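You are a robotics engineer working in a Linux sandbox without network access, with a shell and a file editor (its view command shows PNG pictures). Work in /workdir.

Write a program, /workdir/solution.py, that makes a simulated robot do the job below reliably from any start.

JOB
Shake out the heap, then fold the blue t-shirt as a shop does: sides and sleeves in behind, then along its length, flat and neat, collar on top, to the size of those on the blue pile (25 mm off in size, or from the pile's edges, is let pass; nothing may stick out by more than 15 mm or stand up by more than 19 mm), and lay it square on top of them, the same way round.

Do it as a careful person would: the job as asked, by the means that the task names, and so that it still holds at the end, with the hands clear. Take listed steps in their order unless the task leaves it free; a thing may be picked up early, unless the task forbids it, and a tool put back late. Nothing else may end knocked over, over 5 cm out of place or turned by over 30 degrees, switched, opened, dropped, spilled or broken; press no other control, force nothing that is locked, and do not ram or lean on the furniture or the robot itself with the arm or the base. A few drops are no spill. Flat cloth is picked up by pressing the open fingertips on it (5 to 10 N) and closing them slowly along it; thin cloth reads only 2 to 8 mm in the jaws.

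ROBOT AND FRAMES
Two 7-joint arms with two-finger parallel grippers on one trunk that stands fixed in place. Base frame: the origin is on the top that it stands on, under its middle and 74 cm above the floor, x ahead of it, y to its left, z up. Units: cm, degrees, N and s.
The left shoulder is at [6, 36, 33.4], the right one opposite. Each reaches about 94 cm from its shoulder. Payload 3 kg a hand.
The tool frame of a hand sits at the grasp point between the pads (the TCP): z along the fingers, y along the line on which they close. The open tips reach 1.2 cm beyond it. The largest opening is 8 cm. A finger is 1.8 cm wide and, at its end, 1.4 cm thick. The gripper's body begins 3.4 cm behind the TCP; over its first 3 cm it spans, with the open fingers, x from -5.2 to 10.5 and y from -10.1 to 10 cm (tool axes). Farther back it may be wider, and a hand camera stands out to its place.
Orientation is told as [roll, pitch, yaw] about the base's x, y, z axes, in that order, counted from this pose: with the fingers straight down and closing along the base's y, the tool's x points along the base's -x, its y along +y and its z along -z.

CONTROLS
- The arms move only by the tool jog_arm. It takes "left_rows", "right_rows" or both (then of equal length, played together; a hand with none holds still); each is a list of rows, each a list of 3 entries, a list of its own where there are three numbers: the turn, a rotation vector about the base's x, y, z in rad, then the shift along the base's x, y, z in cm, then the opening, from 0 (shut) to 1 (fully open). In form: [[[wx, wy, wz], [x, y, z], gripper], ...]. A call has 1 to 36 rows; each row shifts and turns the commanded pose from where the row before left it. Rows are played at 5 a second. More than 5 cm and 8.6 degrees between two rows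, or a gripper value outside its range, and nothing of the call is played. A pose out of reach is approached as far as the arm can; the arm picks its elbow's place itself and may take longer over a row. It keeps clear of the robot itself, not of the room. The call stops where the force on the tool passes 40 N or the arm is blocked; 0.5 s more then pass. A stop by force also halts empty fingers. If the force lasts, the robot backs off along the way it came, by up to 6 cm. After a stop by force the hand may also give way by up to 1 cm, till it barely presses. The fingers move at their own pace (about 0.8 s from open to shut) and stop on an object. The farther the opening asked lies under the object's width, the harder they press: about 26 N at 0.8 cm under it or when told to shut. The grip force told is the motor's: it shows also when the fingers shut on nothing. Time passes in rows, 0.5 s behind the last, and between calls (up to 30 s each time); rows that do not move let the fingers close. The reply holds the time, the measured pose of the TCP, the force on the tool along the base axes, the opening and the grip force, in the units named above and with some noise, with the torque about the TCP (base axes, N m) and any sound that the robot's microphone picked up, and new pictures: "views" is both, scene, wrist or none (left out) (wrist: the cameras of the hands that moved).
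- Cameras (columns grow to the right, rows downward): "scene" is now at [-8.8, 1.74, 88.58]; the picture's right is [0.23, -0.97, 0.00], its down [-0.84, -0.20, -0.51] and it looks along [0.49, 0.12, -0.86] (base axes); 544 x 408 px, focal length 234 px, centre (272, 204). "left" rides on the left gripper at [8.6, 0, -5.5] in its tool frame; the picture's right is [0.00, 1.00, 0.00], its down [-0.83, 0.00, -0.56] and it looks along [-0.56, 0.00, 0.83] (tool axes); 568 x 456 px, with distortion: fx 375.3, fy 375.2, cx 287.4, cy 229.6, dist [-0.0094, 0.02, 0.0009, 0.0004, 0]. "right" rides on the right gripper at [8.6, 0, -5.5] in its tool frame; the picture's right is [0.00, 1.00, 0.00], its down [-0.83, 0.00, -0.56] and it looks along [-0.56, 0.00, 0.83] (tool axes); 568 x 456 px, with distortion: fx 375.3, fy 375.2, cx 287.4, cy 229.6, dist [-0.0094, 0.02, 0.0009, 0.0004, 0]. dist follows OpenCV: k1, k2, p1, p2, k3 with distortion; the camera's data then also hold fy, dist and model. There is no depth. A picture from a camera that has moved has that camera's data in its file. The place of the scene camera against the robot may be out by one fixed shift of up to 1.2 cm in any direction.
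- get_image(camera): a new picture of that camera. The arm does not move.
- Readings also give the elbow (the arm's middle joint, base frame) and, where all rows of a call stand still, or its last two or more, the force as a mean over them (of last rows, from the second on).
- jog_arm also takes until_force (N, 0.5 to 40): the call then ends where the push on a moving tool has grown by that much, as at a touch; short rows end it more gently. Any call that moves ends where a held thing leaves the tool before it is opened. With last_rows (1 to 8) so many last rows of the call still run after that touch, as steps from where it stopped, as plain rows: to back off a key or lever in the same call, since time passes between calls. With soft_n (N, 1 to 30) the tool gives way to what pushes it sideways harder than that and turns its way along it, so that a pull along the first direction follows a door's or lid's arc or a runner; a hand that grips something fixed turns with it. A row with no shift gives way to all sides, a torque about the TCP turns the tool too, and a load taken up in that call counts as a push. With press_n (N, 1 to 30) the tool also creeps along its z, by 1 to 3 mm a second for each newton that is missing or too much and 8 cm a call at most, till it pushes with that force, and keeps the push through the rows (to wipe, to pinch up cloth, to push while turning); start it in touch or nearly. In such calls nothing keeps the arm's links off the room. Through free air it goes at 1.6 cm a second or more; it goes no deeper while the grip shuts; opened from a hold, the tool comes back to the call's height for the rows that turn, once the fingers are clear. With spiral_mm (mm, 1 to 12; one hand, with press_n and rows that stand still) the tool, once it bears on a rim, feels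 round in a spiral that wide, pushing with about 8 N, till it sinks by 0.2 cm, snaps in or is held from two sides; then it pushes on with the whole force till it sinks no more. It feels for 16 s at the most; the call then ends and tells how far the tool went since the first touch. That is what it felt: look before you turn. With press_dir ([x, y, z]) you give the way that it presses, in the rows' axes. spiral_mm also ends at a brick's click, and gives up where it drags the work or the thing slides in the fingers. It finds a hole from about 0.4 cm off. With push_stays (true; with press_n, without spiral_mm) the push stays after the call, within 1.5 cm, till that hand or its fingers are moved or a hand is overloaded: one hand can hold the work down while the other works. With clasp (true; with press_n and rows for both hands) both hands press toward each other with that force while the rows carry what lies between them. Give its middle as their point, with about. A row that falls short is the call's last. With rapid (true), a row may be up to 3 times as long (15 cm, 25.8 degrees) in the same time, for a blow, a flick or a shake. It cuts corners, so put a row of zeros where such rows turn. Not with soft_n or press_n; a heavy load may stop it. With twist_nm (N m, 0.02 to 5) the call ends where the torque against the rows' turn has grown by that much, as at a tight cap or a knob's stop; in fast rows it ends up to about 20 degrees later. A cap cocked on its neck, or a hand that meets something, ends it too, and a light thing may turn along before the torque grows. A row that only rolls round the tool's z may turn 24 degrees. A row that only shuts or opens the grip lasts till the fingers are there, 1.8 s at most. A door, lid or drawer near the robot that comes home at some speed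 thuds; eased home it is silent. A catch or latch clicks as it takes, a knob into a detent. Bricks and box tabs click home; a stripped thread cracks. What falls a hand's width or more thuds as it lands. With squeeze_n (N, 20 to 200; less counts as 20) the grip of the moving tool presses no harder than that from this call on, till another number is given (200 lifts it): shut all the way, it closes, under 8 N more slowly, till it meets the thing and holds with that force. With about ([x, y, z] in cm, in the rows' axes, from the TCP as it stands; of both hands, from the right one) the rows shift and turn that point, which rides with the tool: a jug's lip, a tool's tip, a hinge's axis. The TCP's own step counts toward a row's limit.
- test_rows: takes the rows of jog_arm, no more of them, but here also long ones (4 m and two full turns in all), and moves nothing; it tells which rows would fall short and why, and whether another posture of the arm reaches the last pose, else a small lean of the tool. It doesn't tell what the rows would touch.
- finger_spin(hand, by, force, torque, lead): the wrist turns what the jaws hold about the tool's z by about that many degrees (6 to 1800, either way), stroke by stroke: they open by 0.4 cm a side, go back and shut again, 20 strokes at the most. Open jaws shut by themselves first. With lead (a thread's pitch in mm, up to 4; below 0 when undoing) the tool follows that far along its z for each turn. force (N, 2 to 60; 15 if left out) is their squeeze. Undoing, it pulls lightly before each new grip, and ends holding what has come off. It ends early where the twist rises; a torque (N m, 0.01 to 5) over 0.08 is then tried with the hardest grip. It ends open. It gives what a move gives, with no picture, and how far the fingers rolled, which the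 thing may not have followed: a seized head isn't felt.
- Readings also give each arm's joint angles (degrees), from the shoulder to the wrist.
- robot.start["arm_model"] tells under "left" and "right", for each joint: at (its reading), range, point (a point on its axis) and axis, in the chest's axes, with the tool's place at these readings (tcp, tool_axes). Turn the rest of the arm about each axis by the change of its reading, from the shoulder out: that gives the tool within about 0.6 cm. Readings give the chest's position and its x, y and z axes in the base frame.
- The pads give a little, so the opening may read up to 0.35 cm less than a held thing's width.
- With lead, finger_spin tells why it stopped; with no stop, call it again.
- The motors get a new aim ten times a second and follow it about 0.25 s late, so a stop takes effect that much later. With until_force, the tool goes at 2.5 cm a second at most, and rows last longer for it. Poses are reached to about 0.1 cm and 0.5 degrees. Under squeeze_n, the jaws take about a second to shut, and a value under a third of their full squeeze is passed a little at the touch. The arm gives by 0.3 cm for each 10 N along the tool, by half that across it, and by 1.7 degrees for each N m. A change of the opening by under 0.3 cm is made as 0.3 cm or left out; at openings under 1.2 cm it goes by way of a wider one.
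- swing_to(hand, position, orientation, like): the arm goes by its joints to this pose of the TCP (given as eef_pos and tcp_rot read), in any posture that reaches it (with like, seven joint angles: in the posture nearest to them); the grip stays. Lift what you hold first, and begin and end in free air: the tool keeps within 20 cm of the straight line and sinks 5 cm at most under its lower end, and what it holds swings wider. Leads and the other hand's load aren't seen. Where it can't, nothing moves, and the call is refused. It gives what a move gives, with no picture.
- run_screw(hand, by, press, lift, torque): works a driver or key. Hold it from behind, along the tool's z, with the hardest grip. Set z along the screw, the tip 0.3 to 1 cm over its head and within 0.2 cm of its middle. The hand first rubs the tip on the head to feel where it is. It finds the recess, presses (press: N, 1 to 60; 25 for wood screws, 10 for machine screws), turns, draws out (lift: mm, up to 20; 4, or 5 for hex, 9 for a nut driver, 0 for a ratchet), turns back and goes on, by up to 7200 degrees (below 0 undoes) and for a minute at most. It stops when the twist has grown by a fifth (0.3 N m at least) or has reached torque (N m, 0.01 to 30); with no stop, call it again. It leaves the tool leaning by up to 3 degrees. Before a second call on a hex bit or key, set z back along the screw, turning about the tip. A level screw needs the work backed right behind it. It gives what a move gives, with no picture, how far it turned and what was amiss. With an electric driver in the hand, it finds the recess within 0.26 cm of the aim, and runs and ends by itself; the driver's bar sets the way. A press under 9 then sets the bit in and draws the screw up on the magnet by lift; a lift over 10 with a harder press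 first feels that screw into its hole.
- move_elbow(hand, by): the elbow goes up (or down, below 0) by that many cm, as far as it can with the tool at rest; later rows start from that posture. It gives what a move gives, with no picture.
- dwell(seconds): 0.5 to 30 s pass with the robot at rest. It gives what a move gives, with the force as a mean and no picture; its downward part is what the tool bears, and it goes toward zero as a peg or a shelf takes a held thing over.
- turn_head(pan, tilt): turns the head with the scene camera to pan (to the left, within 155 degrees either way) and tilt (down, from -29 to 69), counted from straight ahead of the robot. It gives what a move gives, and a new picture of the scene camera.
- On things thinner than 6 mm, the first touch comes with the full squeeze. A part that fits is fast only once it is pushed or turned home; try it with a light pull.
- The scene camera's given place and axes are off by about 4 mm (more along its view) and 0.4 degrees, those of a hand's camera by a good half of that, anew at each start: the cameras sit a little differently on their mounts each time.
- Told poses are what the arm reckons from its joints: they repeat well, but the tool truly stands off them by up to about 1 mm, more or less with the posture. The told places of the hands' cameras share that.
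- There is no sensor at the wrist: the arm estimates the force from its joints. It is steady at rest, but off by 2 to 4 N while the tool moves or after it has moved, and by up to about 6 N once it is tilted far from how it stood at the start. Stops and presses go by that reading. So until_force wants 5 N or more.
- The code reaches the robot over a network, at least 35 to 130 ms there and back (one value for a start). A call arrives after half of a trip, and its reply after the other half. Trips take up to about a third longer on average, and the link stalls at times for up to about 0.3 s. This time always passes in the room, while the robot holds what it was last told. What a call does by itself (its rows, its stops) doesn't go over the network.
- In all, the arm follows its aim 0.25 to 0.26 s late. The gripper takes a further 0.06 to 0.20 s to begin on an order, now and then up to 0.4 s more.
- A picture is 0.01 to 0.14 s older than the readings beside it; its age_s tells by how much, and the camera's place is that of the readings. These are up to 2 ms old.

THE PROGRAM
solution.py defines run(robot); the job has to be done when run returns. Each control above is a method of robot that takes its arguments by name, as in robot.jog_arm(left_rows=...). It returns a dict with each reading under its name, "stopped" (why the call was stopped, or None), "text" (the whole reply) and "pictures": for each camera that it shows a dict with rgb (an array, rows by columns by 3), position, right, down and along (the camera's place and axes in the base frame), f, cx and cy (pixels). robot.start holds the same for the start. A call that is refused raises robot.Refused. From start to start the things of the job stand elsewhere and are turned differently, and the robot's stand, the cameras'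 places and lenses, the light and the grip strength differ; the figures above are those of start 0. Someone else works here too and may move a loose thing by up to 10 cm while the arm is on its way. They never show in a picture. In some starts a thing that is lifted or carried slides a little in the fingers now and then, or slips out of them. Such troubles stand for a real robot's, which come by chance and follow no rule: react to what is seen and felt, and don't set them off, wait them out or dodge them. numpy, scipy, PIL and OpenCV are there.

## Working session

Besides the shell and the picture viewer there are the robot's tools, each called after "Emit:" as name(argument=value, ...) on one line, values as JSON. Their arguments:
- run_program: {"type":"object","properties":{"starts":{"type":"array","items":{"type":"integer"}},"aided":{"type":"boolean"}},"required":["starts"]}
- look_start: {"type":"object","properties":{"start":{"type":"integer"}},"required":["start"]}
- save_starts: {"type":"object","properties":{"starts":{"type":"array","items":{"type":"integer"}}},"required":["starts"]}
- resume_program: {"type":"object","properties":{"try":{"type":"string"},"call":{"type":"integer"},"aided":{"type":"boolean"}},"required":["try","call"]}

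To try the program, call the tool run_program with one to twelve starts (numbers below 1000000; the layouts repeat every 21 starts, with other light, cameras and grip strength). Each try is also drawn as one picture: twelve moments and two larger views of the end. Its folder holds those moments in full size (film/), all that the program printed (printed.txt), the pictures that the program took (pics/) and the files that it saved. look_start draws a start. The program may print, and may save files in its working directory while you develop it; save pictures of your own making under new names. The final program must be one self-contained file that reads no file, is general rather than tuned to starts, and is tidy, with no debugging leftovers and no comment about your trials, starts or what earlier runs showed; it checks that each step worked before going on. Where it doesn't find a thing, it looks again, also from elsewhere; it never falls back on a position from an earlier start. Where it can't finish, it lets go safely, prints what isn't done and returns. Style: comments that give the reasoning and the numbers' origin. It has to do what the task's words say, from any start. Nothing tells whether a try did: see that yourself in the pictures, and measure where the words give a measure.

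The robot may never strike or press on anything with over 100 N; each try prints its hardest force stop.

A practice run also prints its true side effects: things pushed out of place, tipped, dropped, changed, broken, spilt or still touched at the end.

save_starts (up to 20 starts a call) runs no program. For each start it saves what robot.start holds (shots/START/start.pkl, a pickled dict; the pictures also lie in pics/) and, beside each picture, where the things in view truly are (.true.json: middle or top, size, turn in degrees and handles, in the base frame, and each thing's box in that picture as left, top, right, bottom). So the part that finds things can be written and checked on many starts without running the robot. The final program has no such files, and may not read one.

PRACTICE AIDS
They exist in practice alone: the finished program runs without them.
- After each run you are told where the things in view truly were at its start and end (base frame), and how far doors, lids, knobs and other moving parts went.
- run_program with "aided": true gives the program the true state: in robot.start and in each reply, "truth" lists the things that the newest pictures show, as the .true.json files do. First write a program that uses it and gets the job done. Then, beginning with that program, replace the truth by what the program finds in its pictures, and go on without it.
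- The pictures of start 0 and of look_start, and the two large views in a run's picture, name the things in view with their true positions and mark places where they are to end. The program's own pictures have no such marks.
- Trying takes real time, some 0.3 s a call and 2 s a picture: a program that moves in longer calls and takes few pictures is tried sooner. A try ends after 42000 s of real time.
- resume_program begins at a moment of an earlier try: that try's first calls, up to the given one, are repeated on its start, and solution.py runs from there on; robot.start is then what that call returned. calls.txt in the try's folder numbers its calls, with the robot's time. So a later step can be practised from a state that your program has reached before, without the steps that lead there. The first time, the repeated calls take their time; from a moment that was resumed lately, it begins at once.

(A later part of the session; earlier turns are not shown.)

```bash
cd /workdir; cat src/b_see.py; cat src/shim.py
```

```text
# ---------------------------------------------------------------- seeing

CELL = 0.25  # of the map into which pictures are laid; about two pixels of a hand's camera
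MAP = np.stack(np.meshgrid(np.arange(70, -10, -CELL), np.arange(100, -55, -CELL), indexing='ij'), -1)
PILE_TOP = 4.7  # a board of 0.8 and two folded shirts of about 2
STACK_TOP = 6.5  # where the outline is widest once the third shirt lies on them
ASIDE = ([50, -38, 26], across('right', -10), 1)  # the right hand, out of the left camera's view


def seen_at(picture, mask, points):
    """The picture's mask at the places where these points show in it."""
    d = points - np.asarray(picture['position'])
    depth = np.maximum(d @ picture['along'], 1e-3)
    x, y = d @ picture['right'] / depth, d @ picture['down'] / depth
    if 'dist' in picture:
        k1, k2, p1, p2, k3 = picture['dist']
        r2 = np.minimum(x * x + y * y, 2.0)
        gain = 1 + k1 * r2 + k2 * r2 ** 2 + k3 * r2 ** 3
        x, y = (x * gain + 2 * p1 * x * y + p2 * (r2 + 2 * x * x),
                y * gain + p1 * (r2 + 2 * y * y) + 2 * p2 * x * y)
    column = picture['cx'] + picture['f'] * x
    row = picture['cy'] + picture.get('fy', picture['f']) * y
    return cv2.remap(*(a.astype(np.float32) for a in (mask, column, row)), cv2.INTER_LINEAR) > 0.5


def cloth_and_ink(picture, points):
    """Which points show blue cloth, and which of them show its print. Blueness is a ratio of
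    colours, which shade does not change, taken against the picture's least blue parts, which
    takes out the camera's colour cast; the cloth lies about 0.6 above them."""
    log = np.log(cv2.GaussianBlur(picture['rgb'].astype(np.float32), (0, 0), 0.8) + 8)
    blueness = log[..., 2] - (log[..., 0] + log[..., 1]) / 2
    blue = blueness > np.median(blueness[blueness < np.percentile(blueness, 5) + 0.35]) + 0.3
    cloth = seen_at(picture, ndi.binary_fill_holes(ndi.binary_closing(blue, iterations=2) | blue), points)
    return cloth, ndi.binary_erosion(cloth, iterations=4) & ~seen_at(picture, blue, points)


def pieces(mask, least):
    """The mask's connected parts of more than so many cells, largest first."""
    labels, count = ndi.label(mask)
    sizes = np.bincount(labels.ravel(), minlength=count + 1)
    return [labels == k for k in 1 + np.argsort(-sizes[1:]) if sizes[k] > least]


class View:
    """A picture laid onto the level plane at height z, as seen from above."""

    def __init__(self, picture, z):
        self.camera, self.z = np.asarray(picture['position']), z
        self.cloth, self.ink = cloth_and_ink(picture, np.dstack([MAP, np.full(MAP.shape[:2], z)]))

    def things(self, pile=None):
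        """The blue things of over 30 square cm, apart from what the pile covers."""
        cloth = self.cloth
        for z in (0, PILE_TOP) if pile else ():
            scale = (self.camera[2] - z) / (self.camera[2] - self.z)
            cloth = cloth & (pile.outside(self.camera[:2] + (MAP - self.camera[:2]) * scale) > 2)
        return pieces(ndi.binary_opening(cloth, iterations=2), 30 / CELL ** 2)

    def shirt(self, pile):
        """The loose shirt's points, and those of each line of its print (the lines run along x)."""
        things = self.things(pile)
        if not things:
            raise Failed('the shirt is not in view')
        ink = self.ink & things[0]
        lines = [MAP[line & ink] for line in pieces(ndi.binary_dilation(ink, np.ones((7, 1))), 40)]
        return MAP[things[0]], [line for line in lines if len(line) > 15]


def look(bot, at, z):
    """Look straight down on a place with the left hand's camera, which is set 34 degrees off the
    fingers. They hide the far side, so the hand stands a little beyond the place."""
    bot.move(left=([at[0] + 9, at[1], 45], tool(0, -34), 1), right=ASIDE, views='wrist', exact=False, **FAST)
    return View(bot.state['pictures']['left'], z)


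def survey(bot, z):
    """Look down from high enough to see all 68 cm of the shirt lying across the table."""
    bot.move(left=[([48, 20, 30], across('left', -10), 1), ([43, 0, 51], tool(-3, -28, -7), 1)],
             right=[([50, -33, 22], *ASIDE[1:]), ASIDE], views='wrist', **FAST)
    return View(bot.state['pictures']['left'], z)


def corner(points, toward):
    """Where to pinch the corner that reaches farthest that way, and the way it points.
    3 cm in from the tip leaves room for the cloth to slide a little in the fingers."""
    tip = points[np.argmax(points @ toward)]
    way = heading(tip - points[np.linalg.norm(points - tip, axis=1) < 6.5].mean(0))
    return tip - 3 * unit(way), way


def extent(points, axis, value):
    """The least and the greatest other coordinate of the points that have this one."""
    line = points[np.abs(points[:, axis] - value) < 0.6, 1 - axis]
    if not len(line):
        raise Failed('the shirt does not lie as it should')
    return np.array([line.min(), line.max()])


def hanging_outline(bot):
    """From the scene picture, at each hundredth of the way from the left hand to the right: how
    far below the hands the cloth ends. Also the share of it that shows print."""
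    left, right = bot.pos('left'), bot.pos('right')
    drop = np.arange(0, 80, 0.5)[:, None]
    points = left + (right - left) * np.linspace(0, 1, 101)[None, :, None] - drop[..., None] * [0, 0, 1]
    cloth, ink = cloth_and_ink(bot.state['pictures']['scene'], points)
    parts = pieces(cloth & (points[..., 2] > -3), 100)
    if not parts:
        raise Failed('nothing is seen hanging from the hands')
    cloth = parts[0]
    return np.where(cloth, drop, 0).max(0), ink[cloth].mean()




# ================================================================ development only
import time as _time
_LOG = open('log.txt', 'w')
np.set_printoptions(precision=1, suppress=True, linewidth=200)
_print = print
def log(*a): _print(*a, file=_LOG, flush=True)
def print(*a): _print(*a); log('PRINT', *a)
Rect.__repr__ = lambda s: 'Rect(%.1f %.1f a=%.1f %.1fx%.1f)' % (*s.centre, s.angle, s.length, s.width)
_call = Bot.call
FILM = True
class _Cap(Exception): pass
def _logged(s, name, **k):
    if FILM and name == 'jog_arm' and k.get('views', 'none') == 'none' and (0 in s.grip.values()): k['views'] = 'scene'
    t = _time.time(); s.n = getattr(s, 'n', 0) + 1
    try: st = _call(s, name, **k)
    except Failed as e: log(s.n, name, 'REFUSED', e); raise
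    log(s.n, name, 't=%.1f real=%.0f' % (st['time'], _time.time() - t), *[x for h in HANDS for x in (h[0].upper(), st[h + '_eef_pos'], np.round(st[h + '_tcp_rot']).astype(int).tolist(), st[h + '_opening'], 'F', st[h + '_wrist_force'], 'E', np.round(st[h + '_elbow']).astype(int).tolist())], st.get('stopped') or '')
    for c, p in (st.get('pictures') or {}).items(): log('   pic', c, int(p['rgb'][::37, ::41].sum()))
    if st['time'] > CAP or _time.time() - _T0 > REAL: print('CAP'); raise _Cap
    for t in st.get('truth') or []:
        if 'neck' in t: log('   truth', t['own_corners'], t['neck'], t['lies_open'], t['top_z'], t['corners'], t['centre'])
    return st
Bot.call = _logged
def things(b): return [(t['name'][:5], *t['centre'][:2], t['yaw']) for t in b.state.get('truth') or [] if 'own_corners' not in t]
def cloth(b): return ([t for t in b.state.get('truth') or [] if 'neck' in t] or [None])[0]
def held(b):
    t = cloth(b)
    if t is None: return ''
    d = both(lambda h: np.linalg.norm(np.array(t['own_corners']) - b.pos(h), axis=1))
    return {h: (int(d[h].argmin()), float(d[h].min().round(1))) for h in HANDS}
def stereo(b, c, name):
    for dy in (-7, 7):
        b.move(left=([c[0] + 9, c[1] + dy, 40], tool(0, -34), 1), views='wrist', exact=False, **FAST); log('STEREO', name, b.n)
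def _wrap(name, after=None):
    f = globals()[name]
    def g(b, *a, **k):
        log('==', name, *a)
        r = f(b, *a, **k)
        x = after(b, r, *a) if after else ''
        if name in ('see_pile', 'slide_pile', 'widen', 'pinch', 'find_pile', 'hold_up'): log('-->', name, r, x)
        elif after or r is not None: _print('%3d t=%.0f' % (b.n, b.state['time']), name, '' if r is None else r, x or ''); log('-->', name, r, x)
        return r
    globals()[name] = g
top_z = lambda b: 'top_z %s' % (cloth(b) or {}).get('top_z')
def sides(b, name):
    f = b.pile.at(b.pile.length / 2, 0)
    try:
        b.move(left=[([57, f[1] - 3, 24], tool(-178, -10), 1), ([60, f[1] - 3, 11.5], tool(-178, -25), 1)], views='wrist', exact=False, **FAST); log('SIDE', name, b.n)
        b.move(left=[([57, f[1] + 3, 24], tool(-150, -10), 1), ([f[0] + 2, f[1] + 12, 24], tool(-90, 0, -15), 1), ([f[0] + 2, f[1] + 12, 10], tool(-90, 0, -28), 1)], views='wrist', exact=False, **FAST); log('END', name, b.n)
        b.move(left=([f[0] + 2, f[1] + 12, 25], tool(-90, 0, -10), 1), exact=False, **FAST)
    except Failed as e: print('side view', e); withdraw(b)
_flare = flare
def flare(b):
    f = _flare(b); print('flare', round(f, 2)); return f
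_wrap('find_pile', lambda b, r: (b.pile, things(b)))
_wrap('see_pile', lambda b, r, z: (b.pile, things(b)))
_wrap('hold_up', lambda b, r: held(b))
_wrap('pinch', lambda b, r, t, *a: ' '.join('%s %s %s %s' % (h[0], b.pos(h), b.state[h + '_opening'], b.state[h + '_wrist_force'][2]) for h in t))
_wrap('pinch_through', lambda b, r, *a: [b.state[h + '_opening'] for h in HANDS])
_wrap('see_strip', lambda b, r: (top_z(b), STEREO and stereo(b, (38, -2), 'strip')))
_wrap('see_packet', lambda b, r, t: top_z(b))
_wrap('check_stack', lambda b, r, p: (top_z(b), STEREO and stereo(b, b.pile.centre + [0, 5], 'stack')))
_wrap('return_pile', lambda b, r, z: (top_z(b), STEREO and stereo(b, b.pile.centre, 'end')))
_wrap('widen')
for _n in ('pick_up', 'take_lowest', 'change_corner', 'lay_face_up', 'fold_line', 'fold_sides', 'fold_length', 'fetch_pile', 'draw_onto_pile', 'clear_pile', 'withdraw'): _wrap(_n)
_wrap('slide_pile', lambda b, r, p: (p, b.pile))
_require = Bot.require
def _soft(s, ok, flaw):
    if not ok: print('FLAW', flaw)
    if not any(w in flaw for w in LENIENT): _require(s, ok, flaw)
Bot.require = _soft
STEREO = True
LENIENT = ('as wide', 'middle', 'over the pile', 'square', 'cleanly', 'sticks', 'full length', 'laid flat')
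CAP, REAL, _T0 = 900, 7000, _time.time()
ATTEMPTS = 2

_run = run
def run(robot):
    try: _run(robot)
    except _Cap: pass
```

```bash
cd /workdir; sed -n 1,420p src/d_cloth.py
```

```text
# ---------------------------------------------------------------- handling cloth

def pinch(bot, targets, opening, roomy=False):
    """Press the open fingertips on the cloth and close them; targets is {hand: (TCP, tool axes)}.
    The tips reach 1.2 cm past the TCP and the arm gives 0.3 cm for 10 N, so a TCP at 1.2 to 1.6,
    by the cloth's thickness, presses with 5 to 10 N."""
    poses = {}
    for h, (p, R) in targets.items():
        # Lean only about the closing line, so that both fingers touch, and keep their edges' height.
        R = bot.arm[h].eased(np.add(p, [0, 0, 3]), R, axis=R[:, 1], roomy=roomy)
        poses[h] = np.add(p, [0, 0, 1.2 * (-R[2, 2] - 1) + 0.9 * abs(R[2, 0])]), R
    bot.move(**{h: (p + [0, 0, 7], R, opening) for h, (p, R) in poses.items()}, **FAST)
    # Slowly over the last 2 cm, or the touch is a blow; then shut by 1 cm a row, sinking a trace.
    steps = [(z, opening) for z in (2, 1.2, 0.7, 0.35, 0.1, 0, 0)]
    steps += [(-0.01 * k, g) for k, g in enumerate(np.arange(opening - 0.12, 0.15, -0.12), 1)]
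    steps.append((steps[-1][0], 0))
    if bot.move(**{h: [(p + [0, 0, z], R, g) for z, g in steps] for h, (p, R) in poses.items()}, ease=False, touch=True):
        bot.jog(poses, [0.1, 0])  # too much cloth under the tips: ease off, and shut


def pinch_corner(bot, hand, p, R):
    pinch(bot, {hand: (p, R)}, 1.0, roomy=True)
    bot.check_hold([hand])


def pinch_through(bot, targets, opening, least, inward):
    """Pinch with both hands. A hand that reads less than it should has caught only the upper
    layers: it tries again with a wider bite, shifted by inward. Gives how often each did."""
    shifts = both(lambda h: 0)
    for _ in range(3):
        pinch(bot, targets, opening)
        bot.jog(targets, [0.8, 0, 0, 0])  # the reading settles only once the tips are off the table
        targets = {h: (np.add(p, inward[h]), R) for h, (p, R) in targets.items()
                   if bot.state[h + '_opening'] < least[h]}
        if not targets or max(shifts.values()) == 2:
            break
        bot.move(**{h: [(None, None, opening), (None, None, opening)] for h in targets})
        shifts.update({h: shifts[h] + 1 for h in targets})
        opening = min(opening + 0.22, 1)
    bot.check_hold()
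    return shifts


def shake(bot, hands, views='none'):
    bot.jog(hands, [-11, 0, 11, 0] * 2, rapid=True, views=views)
    bot.check_hold(hands)


def widen(bot, span, **options):
    """Draw the hands apart along y to that span, or till the cloth is taut; gives the span reached.
    8 N is twice the error of the force reading, and stretches the knit by about 4 cm."""
    more = (span - bot.pos('left')[1] + bot.pos('right')[1]) / 2
    bot.move(**both(lambda h: (bot.pos(h) + [0, SIDE[h] * more, 0], None, 0)),
             step=0.5, ease=False, touch=True, until_force=8, **options)
    bot.check_hold()
    return bot.pos('left')[1] - bot.pos('right')[1]


def release(bot, opening, *shifts):
    """Open no wider than needed and leave by these shifts, so as not to disturb the cloth."""
    at = both(bot.pos)
    bot.move(**both(lambda h: [(None, None, opening)] + [(at[h] + s, None, opening) for s in shifts]), ease=False)


def withdraw(bot):
    """After a failure: set down what is held, and take the arms up to where they began."""
    start, at = bot.robot.start, both(bot.pos)
    back = max(0, np.mean([at[h][0] for h in HANDS]) - 40)  # so that nothing falls over the far edge
    down = {h: ([at[h][0] - back, at[h][1], min(at[h][2], 20)], bot.rot(h), 0) for h in HANDS if bot.holds(h)}
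    for step in (lambda h: down.get(h, (None, None, None)),
                 lambda h: (None, None, 1),
                 lambda h: ([*bot.pos(h)[:2], max(bot.pos(h)[2], 22)], bot.rot(h), 1)):
        try:
            bot.move(**both(step), touch=True)
        except Failed:
            continue
    waiting = [h for h in HANDS if not bot.swing(h, start, start[h + '_joint angles'])]
    for h in waiting:  # the other arm may have been in its way
        bot.swing(h, start, start[h + '_joint angles'])


# ---------------------------------------------------------------- shaking out

SIDE_SPAN = 54.6  # hem corner to sleeve corner along one side, just taut, with the lead below
LONG_SPAN = 74.0  # draws the diagonal taut, which is the longest way across the shirt
LEAD = 10.0  # the sleeve's corner stands out this far past the side seam, so it is held higher


def pick_up(bot):
    """Take the loose shirt by the tip that lies farthest from its middle. Gives the hand."""
    for elsewhere in (None, (39, 35), (30, -15)):
        things = (look(bot, elsewhere, 1.0) if elsewhere else survey(bot, 1.0)).things(bot.pile)
        if things and things[0].sum() * CELL ** 2 > 250:  # even a tight heap covers more
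            break
    else:
        raise Failed('the shirt was not found')
    points = MAP[things[0]]
    middle = points.mean(0)
    points = points[(points[:, 0] > 18) & (points[:, 0] < 56) & (np.abs(points[:, 1] + 2) < 38)]  # in reach
    if not len(points):
        raise Failed('the shirt lies out of reach')
    spot, way = corner(points, points[np.argmax(np.linalg.norm(points - middle, axis=1))] - middle)
    hand = 'right' if spot[1] < 23 else 'left'
    R = tool(nearest_angle(way + 90, -45 * SIDE[hand], 180))
    parked = {'left': ([47, 42, 40], across('left'), 1), 'right': ASIDE}
    bot.move(**{**parked, hand: ([40, 12 * SIDE[hand], 28], R, 1)}, **FAST)
    bot.move(**{hand: ([*spot, 20], R, 1)}, **FAST)
    pinch_corner(bot, hand, [*spot, 1.45], R)
    return hand


def take_lowest(bot, hand):
    """Shake the shirt from one hand and trail it over the table. The tip that hung lowest is a
    corner, and the other hand takes it."""
    s, other, p = SIDE[hand], OTHER[hand], bot.pos(hand)
    middle = 0 if hand == 'right' else -10  # keeps the shirt off the pile
    bot.move(**{hand: [([max(p[0], 36), 0.7 * p[1], max(p[2], 35)], None, 0),
                       ([46, middle - 10 * s, 80], across(hand, 10, 65), 0)],
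                other: [(None, None, 1), ([47, -33 * s, 36], across(other), 1)]}, **FAST)
    shake(bot, [hand])
    bot.move(**{hand: ([46, middle + 38 * s, 40], across(hand, -10, 10), 0),
                other: ([46, middle - 18 * s, 30], across(other, 0, -10), 1)}, views='wrist')
    bot.check_hold([hand])
    points = View(bot.state['pictures'][other], 0.5).shirt(bot.pile)[0]
    spot, way = corner(points, [-0.1, -s])
    pinch_corner(bot, other, [*spot, 1.3], tool(nearest_angle(way, 90 * s, 180)))


def hold_up(bot):
    """Stretch the shirt between the hands, shake it, and tell from its outline how it is held.
    Gives that, and how far below the hands the corner hangs that is to be taken next."""
    def hands(span, lead=0, middle=0):
        return both(lambda h: ([47, middle + SIDE[h] * span / 2, 60 + lead * (h == 'right')], across(h, -12, 20), 0))

    apart = np.linalg.norm(bot.pos('left') - bot.pos('right'))
    bot.move(**hands(np.clip(apart - 1, 26, 50)), rapid=True, step=7, turn=14)
    span = widen(bot, LONG_SPAN)
    long = span > 62  # a side is taut at 60 or less, the two sleeves at 65 or more
    bot.move(**(hands(span - 3) if long else hands(min(span - 2, SIDE_SPAN), LEAD, -3)))
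    shake(bot, HANDS, views='scene')
    depth, ink = hanging_outline(bot)
    lowest = depth.max()

    def at(percent, within=4):
        return np.median(depth[percent - within:percent + within + 1])

    if lowest < 24:  # even folded in half, the shirt would hang lower
        return 'tangled', lowest
    edge = depth[depth > 0.7 * lowest]
    if long and lowest > 37 and len(edge) > 42:
        # Between the sleeves hangs the hem, level. Under a diagonal, the edge rises about 8 cm
        # toward the hand that has the sleeve.
        left, middle, right = (np.median(third) for third in np.array_split(edge, 3))
        if abs(left - right) > 3.5:
            return 'diagonal' if left > right else 'mirrored', lowest
        if lowest > 44 and len(edge) > 58:
            return 'sleeves', middle
    # Under a side hangs the body's width of 48, then the other sleeve, then the shoulders.
    if not long and span > 49 and 30 < at(37, 12) < 51 and lowest > 55 and depth.argmax() > 55 and at(90) > 40:
        return 'side, front' if ink > 0.008 else 'side, back', at(30, 10)  # the print is 3 to 6 % of the front
    return 'other', lowest


def change_corner(bot, hand, toward, depth):
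    """Trail the shirt's lower edge onto the table, so that it points toward the robot or away from
    it. While the other hand keeps the shirt up, this one lets go and takes the corner that reaches
    farthest that way."""
    s, y = SIDE[hand], both(lambda h: bot.pos(h)[1] - SIDE[h])
    if toward[0] < 0:
        x = 25 if hand == 'right' else 29  # the lowest point touches down here, still within reach
        stations = [(x, depth + 4, -42), (x + 3, depth - 3, -42), (50, max(depth + x - 49, 6), -15)]
        eye, yaw = ([36, 6 * s + 11 * toward[1], 32], tool(-80 * s, -20, 14 * s), 1), -45 * s
    else:
        stations = [(47, depth + 4, -12), (44, depth - 3, -15), (28, max(depth - 19, 20), -42)]
        eye, yaw = ([49, 10 + 10 * s, 32], tool(-80 * s, 0, 14 * s), 1), -120 * s
    bot.move(**both(lambda h: [([x, y[h], z], across(h, lean, 10), 0) for x, z, lean in stations]))
    bot.check_hold([OTHER[hand]])
    bot.move(**{hand: [(None, None, 1), (bot.pos(hand) + [0, 0, 8], None, 1), eye]}, views='wrist', **FAST)
    points = View(bot.state['pictures'][hand], 0.5).shirt(bot.pile)[0]
    points = points[s * (points[:, 1] - y[OTHER[hand]]) > 12]  # what rises to the other hand is no corner
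    if not len(points):
        raise Failed('no corner lies on the table')
    spot, way = corner(points, toward)
    pinch_corner(bot, hand, [*spot, 1.3], tool(nearest_angle(way, yaw, 90)))


# For each hold: the hand that changes, and the direction that singles out its next corner. The way
# leads from either diagonal to both sleeves, on to the last diagonal, and on to a side. A hem corner
# that was pinched on its back would later be laid down folded over. Only under the sleeves or a side
# is it known which face of it comes to lie on top, so the left hand takes its last grip from there.
# Under a diagonal the sleeve hangs behind the hem, and so is trailed away from the robot.
NEXT = {'mirrored': ('right', (-1, -0.6)), 'diagonal': ('left', (1, 0.35)), 'sleeves': ('left', (-1, 1)),
        'last diagonal': ('right', (1, 0.35)), 'side, back': ('left', (1, 1))}


def shake_out(bot):
    """Work from whatever the hands hold to the side hold with the print toward the robot."""
    took, mishaps = [], 0  # the hands in the order in which they took hold
    source = {}  # for each hand, the hold from which it took its corner
    if all(bot.holds(h) for h in HANDS):  # a grip left from a failed fold is not at a corner
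        bot.move(left=(None, None, 1))
    for _ in range(24):
        try:
            holding = [h for h in HANDS if bot.holds(h)]
            source = {h: source.get(h) for h in holding}
            if not holding:
                took.append(pick_up(bot))
            elif len(holding) == 1:
                took.append(OTHER[holding[0]])
                take_lowest(bot, holding[0])
            else:
                hold, depth = hold_up(bot)
                if hold == 'side, front' and len(set(took)) == 2:
                    return
                if hold == 'tangled':  # the hand that has more layers lets go
                    bot.move(**{max(HANDS, key=lambda h: bot.state[h + '_opening']): (None, None, 1)})
                    continue
                if hold == 'diagonal' and source['left'] in ('sleeves', 'side, back'):
                    hold = 'last diagonal'
                hand, toward = NEXT.get(hold, (None, None))
                if hand is None or took[-3:] == [hand] * 3:  # the older grip may be a poor one
                    hand, hold = OTHER[took[-1]], 'other'
                    toward = (-1, 0.6 * SIDE[hand])
                took.append(hand)
                change_corner(bot, hand, toward, depth)
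                source[hand] = hold
            mishaps = 0
        except Failed as why:
            print('Taking hold again:', why)
            mishaps += 1
            if mishaps > 1:
                withdraw(bot)
    raise Failed('the shirt could not be shaken out')


# ---------------------------------------------------------------- folding

FAR_EDGE = 53.5  # of the folded shirt; the table ends at 57


def lay_face_up(bot):
    """Let the lower part sink onto the table near the robot, and draw the held side out from there.
    That lays the far half flat, which is where the fold line is."""
    y, lead, end = both(lambda h: bot.pos(h)[1]), {'left': 0, 'right': LEAD}, {'left': 53, 'right': 58}
    bot.move(**both(lambda h: [([25, y[h], 57 + lead[h]], across(h, -40, 10), 0),
                               ([25, y[h], 32 + lead[h]], across(h, -42, 5), 0),
                               ([25 + lead[h] / 2, y[h], 25 + lead[h] / 2], across(h, -42, 5), 0),
                               ([end[h] - 8, y[h], 10], across(h, -30), 0),
                               ([end[h], y[h] - 0.6 * SIDE[h], 3], across(h, -25), 0)]))  # slack, or it snaps back
    bot.check_hold()
    release(bot, 0.5, [2, 0, 3], [3, 0, 12])


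def fold_line(bot):
    """The ends of the line on which the far side folds. The body is 48 wide and the pile 27.5, so at
    the hem the line runs 10.8 inside the side seam, with the bend. The shoulder has no such edge and lies askew:
    there the line passes 22.3 from the sleeve's outer corner, along the shoulder's outline."""
    points, lines = survey(bot, 0.3).shirt(bot.pile)
    if not lines:
        raise Failed('the print does not face up')
    hem = points[points[:, 0] > 38, 1].max(initial=-99)
    seam = np.median([extent(points, 1, hem - d)[1] for d in range(5, 18)])
    cuff = points[np.argmax(points @ [1, -0.3])]
    ring = points[np.abs(np.linalg.norm(points - cuff, axis=1) - 22.3) < 0.3]
    bot.require(seam > 49 and cuff[0] > 53 and cuff[1] < hem - 42, 'the side was not laid flat')
    return {'left': np.array([seam - 10.8, extent(points, 0, seam - 10.8)[1]]), 'right': ring[ring[:, 1].argmin()]}


def flare(bot):
    """How far the strip's near edge stands out from a straight line, as the head sees it."""
    points = View(bot.state['pictures']['scene'], 1.0).shirt(bot.pile)[0]
    return np.median([extent(points, 1, y)[0] for y in range(-30, 0, 2)]) - points[points[:, 1] > -30, 0].min()


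def fold_sides(bot):
    """Lift the shirt by the fold line: the far side and sleeve drop behind. Lower it toward the
    robot till just the folded width still hangs, so that the near side and sleeve lie face down,
    and lay the front over them."""
    opening = 0.58  # gathers 4.6 cm: enough to hold both layers, little enough for a sharp fold
    ends = fold_line(bot)
    # At the hem, the back may end short of the front. Both together read 3 mm or more, one 2.5.
    spots = {'left': [*ends['left'] - [0, 3], 1.2], 'right': [*ends['right'] + [0, 1.6], 1.3]}
    bot.move(**both(lambda h: ([*spots[h][:2], 22], across(h), opening)), **FAST)
    shifts = pinch_through(bot, both(lambda h: (spots[h], across(h))), opening, {'left': 0.27, 'right': 0.13},
                           both(lambda h: (0, -1.5 * SIDE[h], 0)))

    # The bends of the two folds take up about 2 cm of what hangs.
    near, hanging = FAR_EDGE - bot.pile.width - 2.1, bot.pile.width + 1.7

    def way(span, *stations):
        return both(lambda h: [([x, -7 + SIDE[h] * span / 2, z - dip * (h == 'left')], across(h, lean), 0)
                               for x, z, lean, dip in stations])

    # The hem hangs 10 less than the sleeve. Its hand dips early, so that it too trails the right way.
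    def lay(dip):
        return [(near + 15, hanging + 16, -20, 8.5 + dip), (near + 1.5, hanging + 4.5, -35, 0),
                (near - 2, hanging, -40, 0), (near + 4, hanging - 6, -40, 0),
                (near + hanging - 6, 6, -30, 0), (near + hanging, 2.4, -30, 0)]

    top = (near + 23, 52, -5, 0)
    bot.move(**way(np.linalg.norm(bot.pos('left') - bot.pos('right')), (42, 25, -10, 0), top))
    bot.prepare(**way(60, top, *lay(0)))
    span = widen(bot, 63.4 - 1.5 * sum(shifts.values()), views='scene')  # the line's 68, less the ends beyond the pinches
    # The hem hangs straight down, by 38, only if its back was caught along with its front.
    bot.require(np.median(hanging_outline(bot)[0][2:7]) > 30, 'the hem was not caught by both layers')
    for dip in (0, 1.5, 3):
        if dip:
            bot.move(**way(span - 0.7, (near + 21, 25, -15, 0), top))
            shake(bot, HANDS)
        bot.move(**way(span - 0.7, *lay(dip)), views='scene')
        bot.check_hold()
        if flare(bot) < 1.3:
            break
    release(bot, 0.35, [2.5, 0, 0.3], [5, 0, 1.5], [5, 0, 12])


def see_strip(bot):
    """Check the strip. Gives the half that is to lie on top, as a rectangle as wide as the strip
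    is at the fold, and where the print begins in it."""
    points, lines = survey(bot, 1.0).shirt(bot.pile)
    pile = bot.pile
    ys = np.arange(points[:, 1].min() + 8, points[:, 1].max() - 3)
    if len(ys) < 40 or not lines:
        raise Failed('the sides were not folded in')
    slope, x = np.polyfit(ys, [extent(points, 1, y).mean() for y in ys], 1)
    axis = Rect((x, 0), heading((slope, 1)))
    points, ink = axis.local(points), axis.local(np.vstack(lines))
    collar, hem = points[:, 0].min(), points[:, 0].max()
    length = pile.length + 0.3  # the fold's bend takes up the rest
    widths = [np.ptp(extent(points, 0, collar + d)) for d in np.arange(8, length)]
    bot.require(abs(np.median(widths) - pile.width) < 2.3, 'the shirt is not as wide as the pile')
    bot.require(np.abs(points[:, 1]).max() < np.median(widths) / 2 + 2, 'a corner sticks out at the side')
    bot.require(62 < hem - collar < 2 * length + 2, 'the shirt does not lie at its full length')
    bot.require(abs(ink[:, 1].min() + ink[:, 1].max()) / 2 < 3, 'the print is not in the middle')
    edges = extent(points, 0, collar + length)
    top = Rect(axis.at(collar + length / 2, edges.mean()), axis.angle, length, np.ptp(edges))
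    return top, print_start(ink) - [collar + length / 2, edges.mean()]


def print_start(ink):
    """The middle of the print's upper edge, in the axes that its points are given in."""
    return np.array([np.percentile(ink[:, 0], 1), np.mean(np.percentile(ink[:, 1], [1, 99]))])


def by_the_sides(rect, width, near, shifts=None):
    """Poses for holding a folded shirt of that width by its two sides, at a place along the
    rectangle: 1.6 cm inside the near side, and 2.2 inside the far one, whose lower layers end
    sooner. The hands lean apart to make room for their bodies, and both cameras face away from
    the robot."""
    def pose(hand, along, z, lean=0, stretch=0):
        side, inside = (1, 1.6) if hand == near else (-1, 2.2)
        apart = 5 if hand == near else 20 if hand == 'right' else 12
        return (np.r_[rect.at(along, side * ((width + stretch) / 2 - inside)), z] + (shifts[hand] if shifts else 0),
                tool(rect.angle + 90, *(lean * rect.u - side * apart * rect.v)), 0)
    return pose


def take_by_the_sides(bot, pose, along, z, opening):
    """Here the shirt is four to six layers thick, which read 5 mm or more. Gives by how much
    each hand had to move inward to get them."""
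    bot.move(**both(lambda h: (pose(h, along, 24)[0] + [0, 14 * SIDE[h], 0], pose(h, along, 24)[1], opening)), **FAST)
    bot.move(**both(lambda h: (*pose(h, along, 16)[:2], opening)), **FAST)
    inward = both(lambda h: 0.035 * (pose(OTHER[h], along, z)[0] - pose(h, along, z)[0]))  # 0.8 cm
    shifts = pinch_through(bot, both(lambda h: pose(h, along, z)[:2]), opening, both(lambda h: 0.47), inward)
    return both(lambda h: shifts[h] * inward[h])


def leave_by_the_sides(bot, way):
    bot.check_hold()
    try:
        release(bot, 0.5, [0, 0, 0], [*way, 4], [*way, 9])
        bot.move(**both(lambda h: (bot.pos(h) + [0, 14 * SIDE[h], 9], None, 1)), **FAST)
        bot.move(left=([48, 30, 40], tool(-30, -10), 1), right=ASIDE, **FAST)
    except Failed:  # the arms were in each other's way; the shirt is none the worse for it
        withdraw(bot)


def fold_length(bot, top):
    """Lift the strip by the fold and carry that over the collar, which draws the hem half in.
    Coming back on an arc about the collar lays the upper half flat over it. The hem half is left
    doubled; it straightens when the shirt is drawn onto the pile."""
    fold = top.length / 2
    shifts = take_by_the_sides(bot, by_the_sides(top, top.width, 'left'), fold, 1.4, 0.85)  # a wide bite
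    pose = by_the_sides(top, top.width, 'left', shifts)
    bot.move(**both(lambda h: [pose(h, fold, 6, 0, 0.6), pose(h, fold - 22, 24, -30 * (h == 'left'), 1)]))
    bot.check_hold()
    bot.move(**both(lambda h: [pose(h, fold - back, z, -15, 1) for back, z in ((14, 24), (5.5, 14), (-1, 3))]))
    leave_by_the_sides(bot, top.u)


def see_packet(bot, top):
    """Check the folded shirt on the table. Gives its fold, as a rectangle of no length."""
    points = look(bot, top.centre + [0, 14], 2.0).shirt(bot.pile)[0]
    packet = Rect.around(points, top.angle)
    bot.require(abs(packet.length - top.length) < 4 and packet.width < bot.pile.width + 3,
                'the shirt did not fold cleanly along its length')
    points = top.local(points)
    sides = np.median([extent(points, 0, points[:, 0].max() - d) for d in (4, 5, 6, 7)], axis=0)
    ends = [np.median([extent(points, 1, side + s * d)[1] for d in (2, 3, 4)]) for side, s in zip(sides, (1, -1))]
    skew = np.degrees(np.arctan2(ends[0] - ends[1], np.ptp(sides) - 6))
    return Rect(top.at(np.mean(ends), sides.mean()), top.angle + skew, 0, np.ptp(sides))


def draw_onto_pile(bot, fold):
    """Take the folded shirt by its fold and draw it up the pile's collar end and along the pile.
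    Held 24 cm up, the hem half hangs straight, and the last 10 cm of both halves still keep to
    the surface, whose drag pulls the layers straight."""
    opening, pile = 0.65, bot.pile
    bite = 0.4 - 4 * opening  # one finger comes down just on the fold
    shifts = take_by_the_sides(bot, by_the_sides(fold, fold.width, 'right'), bite, 1.6, opening)
    start, over = (by_the_sides(rect, fold.width, 'right', shifts) for rect in (fold, pile))
    bot.move(**both(lambda h: [start(h, bite + 1, 6, 0, 0.6), over(h, -22, 24, 0, 1)]))
    bot.check_hold()
    end = pile.length / 2 - 3.2  # the fold unfurls this far ahead of the fingers
    stations = ((-3, 24, 0), (7.5, 17, 5), (end, PILE_TOP + 3, 15))
    bot.move(**both(lambda h: [over(h, *station, 1) for station in stations]), step=3)
    leave_by_the_sides(bot, pile.u)


def check_stack(bot, print_place):
```

```bash
cd /workdir; sed -n 421,900p src/d_cloth.py
```

```text
    """The shirt has the pile's colour, so its place on the pile is told by its print, and what
    sticks out by the outline of both."""
    pile = bot.pile
    look(bot, pile.centre, STACK_TOP)
    edges, face = (View(bot.state['pictures']['left'], z) for z in (STACK_TOP, PILE_TOP + 2.5))
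    stack = max(edges.things(), key=lambda thing: (pile.outside(MAP[thing]) < 0).sum(), default=None)
    ink = MAP[face.ink & (pile.outside(MAP) < 0)]
    if stack is None or len(ink) < 50:
        raise Failed('the shirt is not seen on the pile')
    bot.outline = outline(stack, pile)
    bot.require(pile.outside(MAP[stack]).max() < 2.2, 'the shirt sticks out over the pile')
    bot.require(np.abs(print_start(pile.local(ink)) - print_place).max() < 2.5, 'the shirt is not square on the pile')


def set_aside(bot):
    """Lift the shirt in the right hand till it hangs free, and lower it into a heap on the right."""
    p = bot.pos('right')
    bot.move(right=[([max(p[0], 36), p[1], 35], None, 0), ([46, 0, 80], across('right', 10, 65), 0),
                    ([46, -32, 70], across('right', 10, 20), 0), ([42, -36, 14], across('right', -10), 0), (None, None, 1), ASIDE])


def clear_pile(bot):
    """Take a badly laid shirt off the pile, and set it down on the right."""
    pile = bot.pile
    for along in (-12, 0, 10):
        spot, R = pile.at(along, 0), across('right')
        if not look(bot, pile.centre, 1.0).things(None):
            continue
        bot.move(left=([47, 55, 40], across('left'), 1), right=([*spot, 22], R, 1), **FAST)
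        bot.move(right=([*spot, PILE_TOP + 1], R, 1), step=0.5, touch=True, until_force=7)
        bot.jog(['right'], [0])
        if bot.holds('right'):
            return set_aside(bot)
        bot.move(right=[(None, None, 1), ([*spot, 22], R, 1), ASIDE])


# ---------------------------------------------------------------- the job

ATTEMPTS = 4


def fold_and_stack(bot):
    if bot.home:
        clear_pile(bot)
        see_pile(bot, PILE_TOP)
        return_pile(bot, PILE_TOP)
    shake_out(bot)
    lay_face_up(bot)
    fold_sides(bot)
    top, print_place = see_strip(bot)
    fold_length(bot, top)
    fetch_pile(bot, see_packet(bot, top))
    draw_onto_pile(bot, see_packet(bot, top))
    check_stack(bot, print_place)


def run(robot):
    bot, undone = Bot(robot), []
    try:
        bot.call('turn_head', pan=0, tilt=55)  # takes in the table and a shirt held up over it
        find_pile(bot)
        for attempt in range(1, ATTEMPTS + 1):
            bot.flaws = undone if attempt == ATTEMPTS else None
            try:
                fold_and_stack(bot)
                break
            except Failed as why:
                print(f'Attempt {attempt} failed: {why}')
                if bot.home or attempt == ATTEMPTS or not any(bot.holds(h) for h in HANDS):
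                    withdraw(bot)
        else:
            undone.append('the shirt is not folded and laid on the pile')
        if bot.home:
            return_pile(bot, STACK_TOP)
    except Failed as why:
        undone.append(str(why))
        withdraw(bot)
    print('Not done: ' + '; '.join(undone) if undone else 'The shirt lies folded on the pile.')
```

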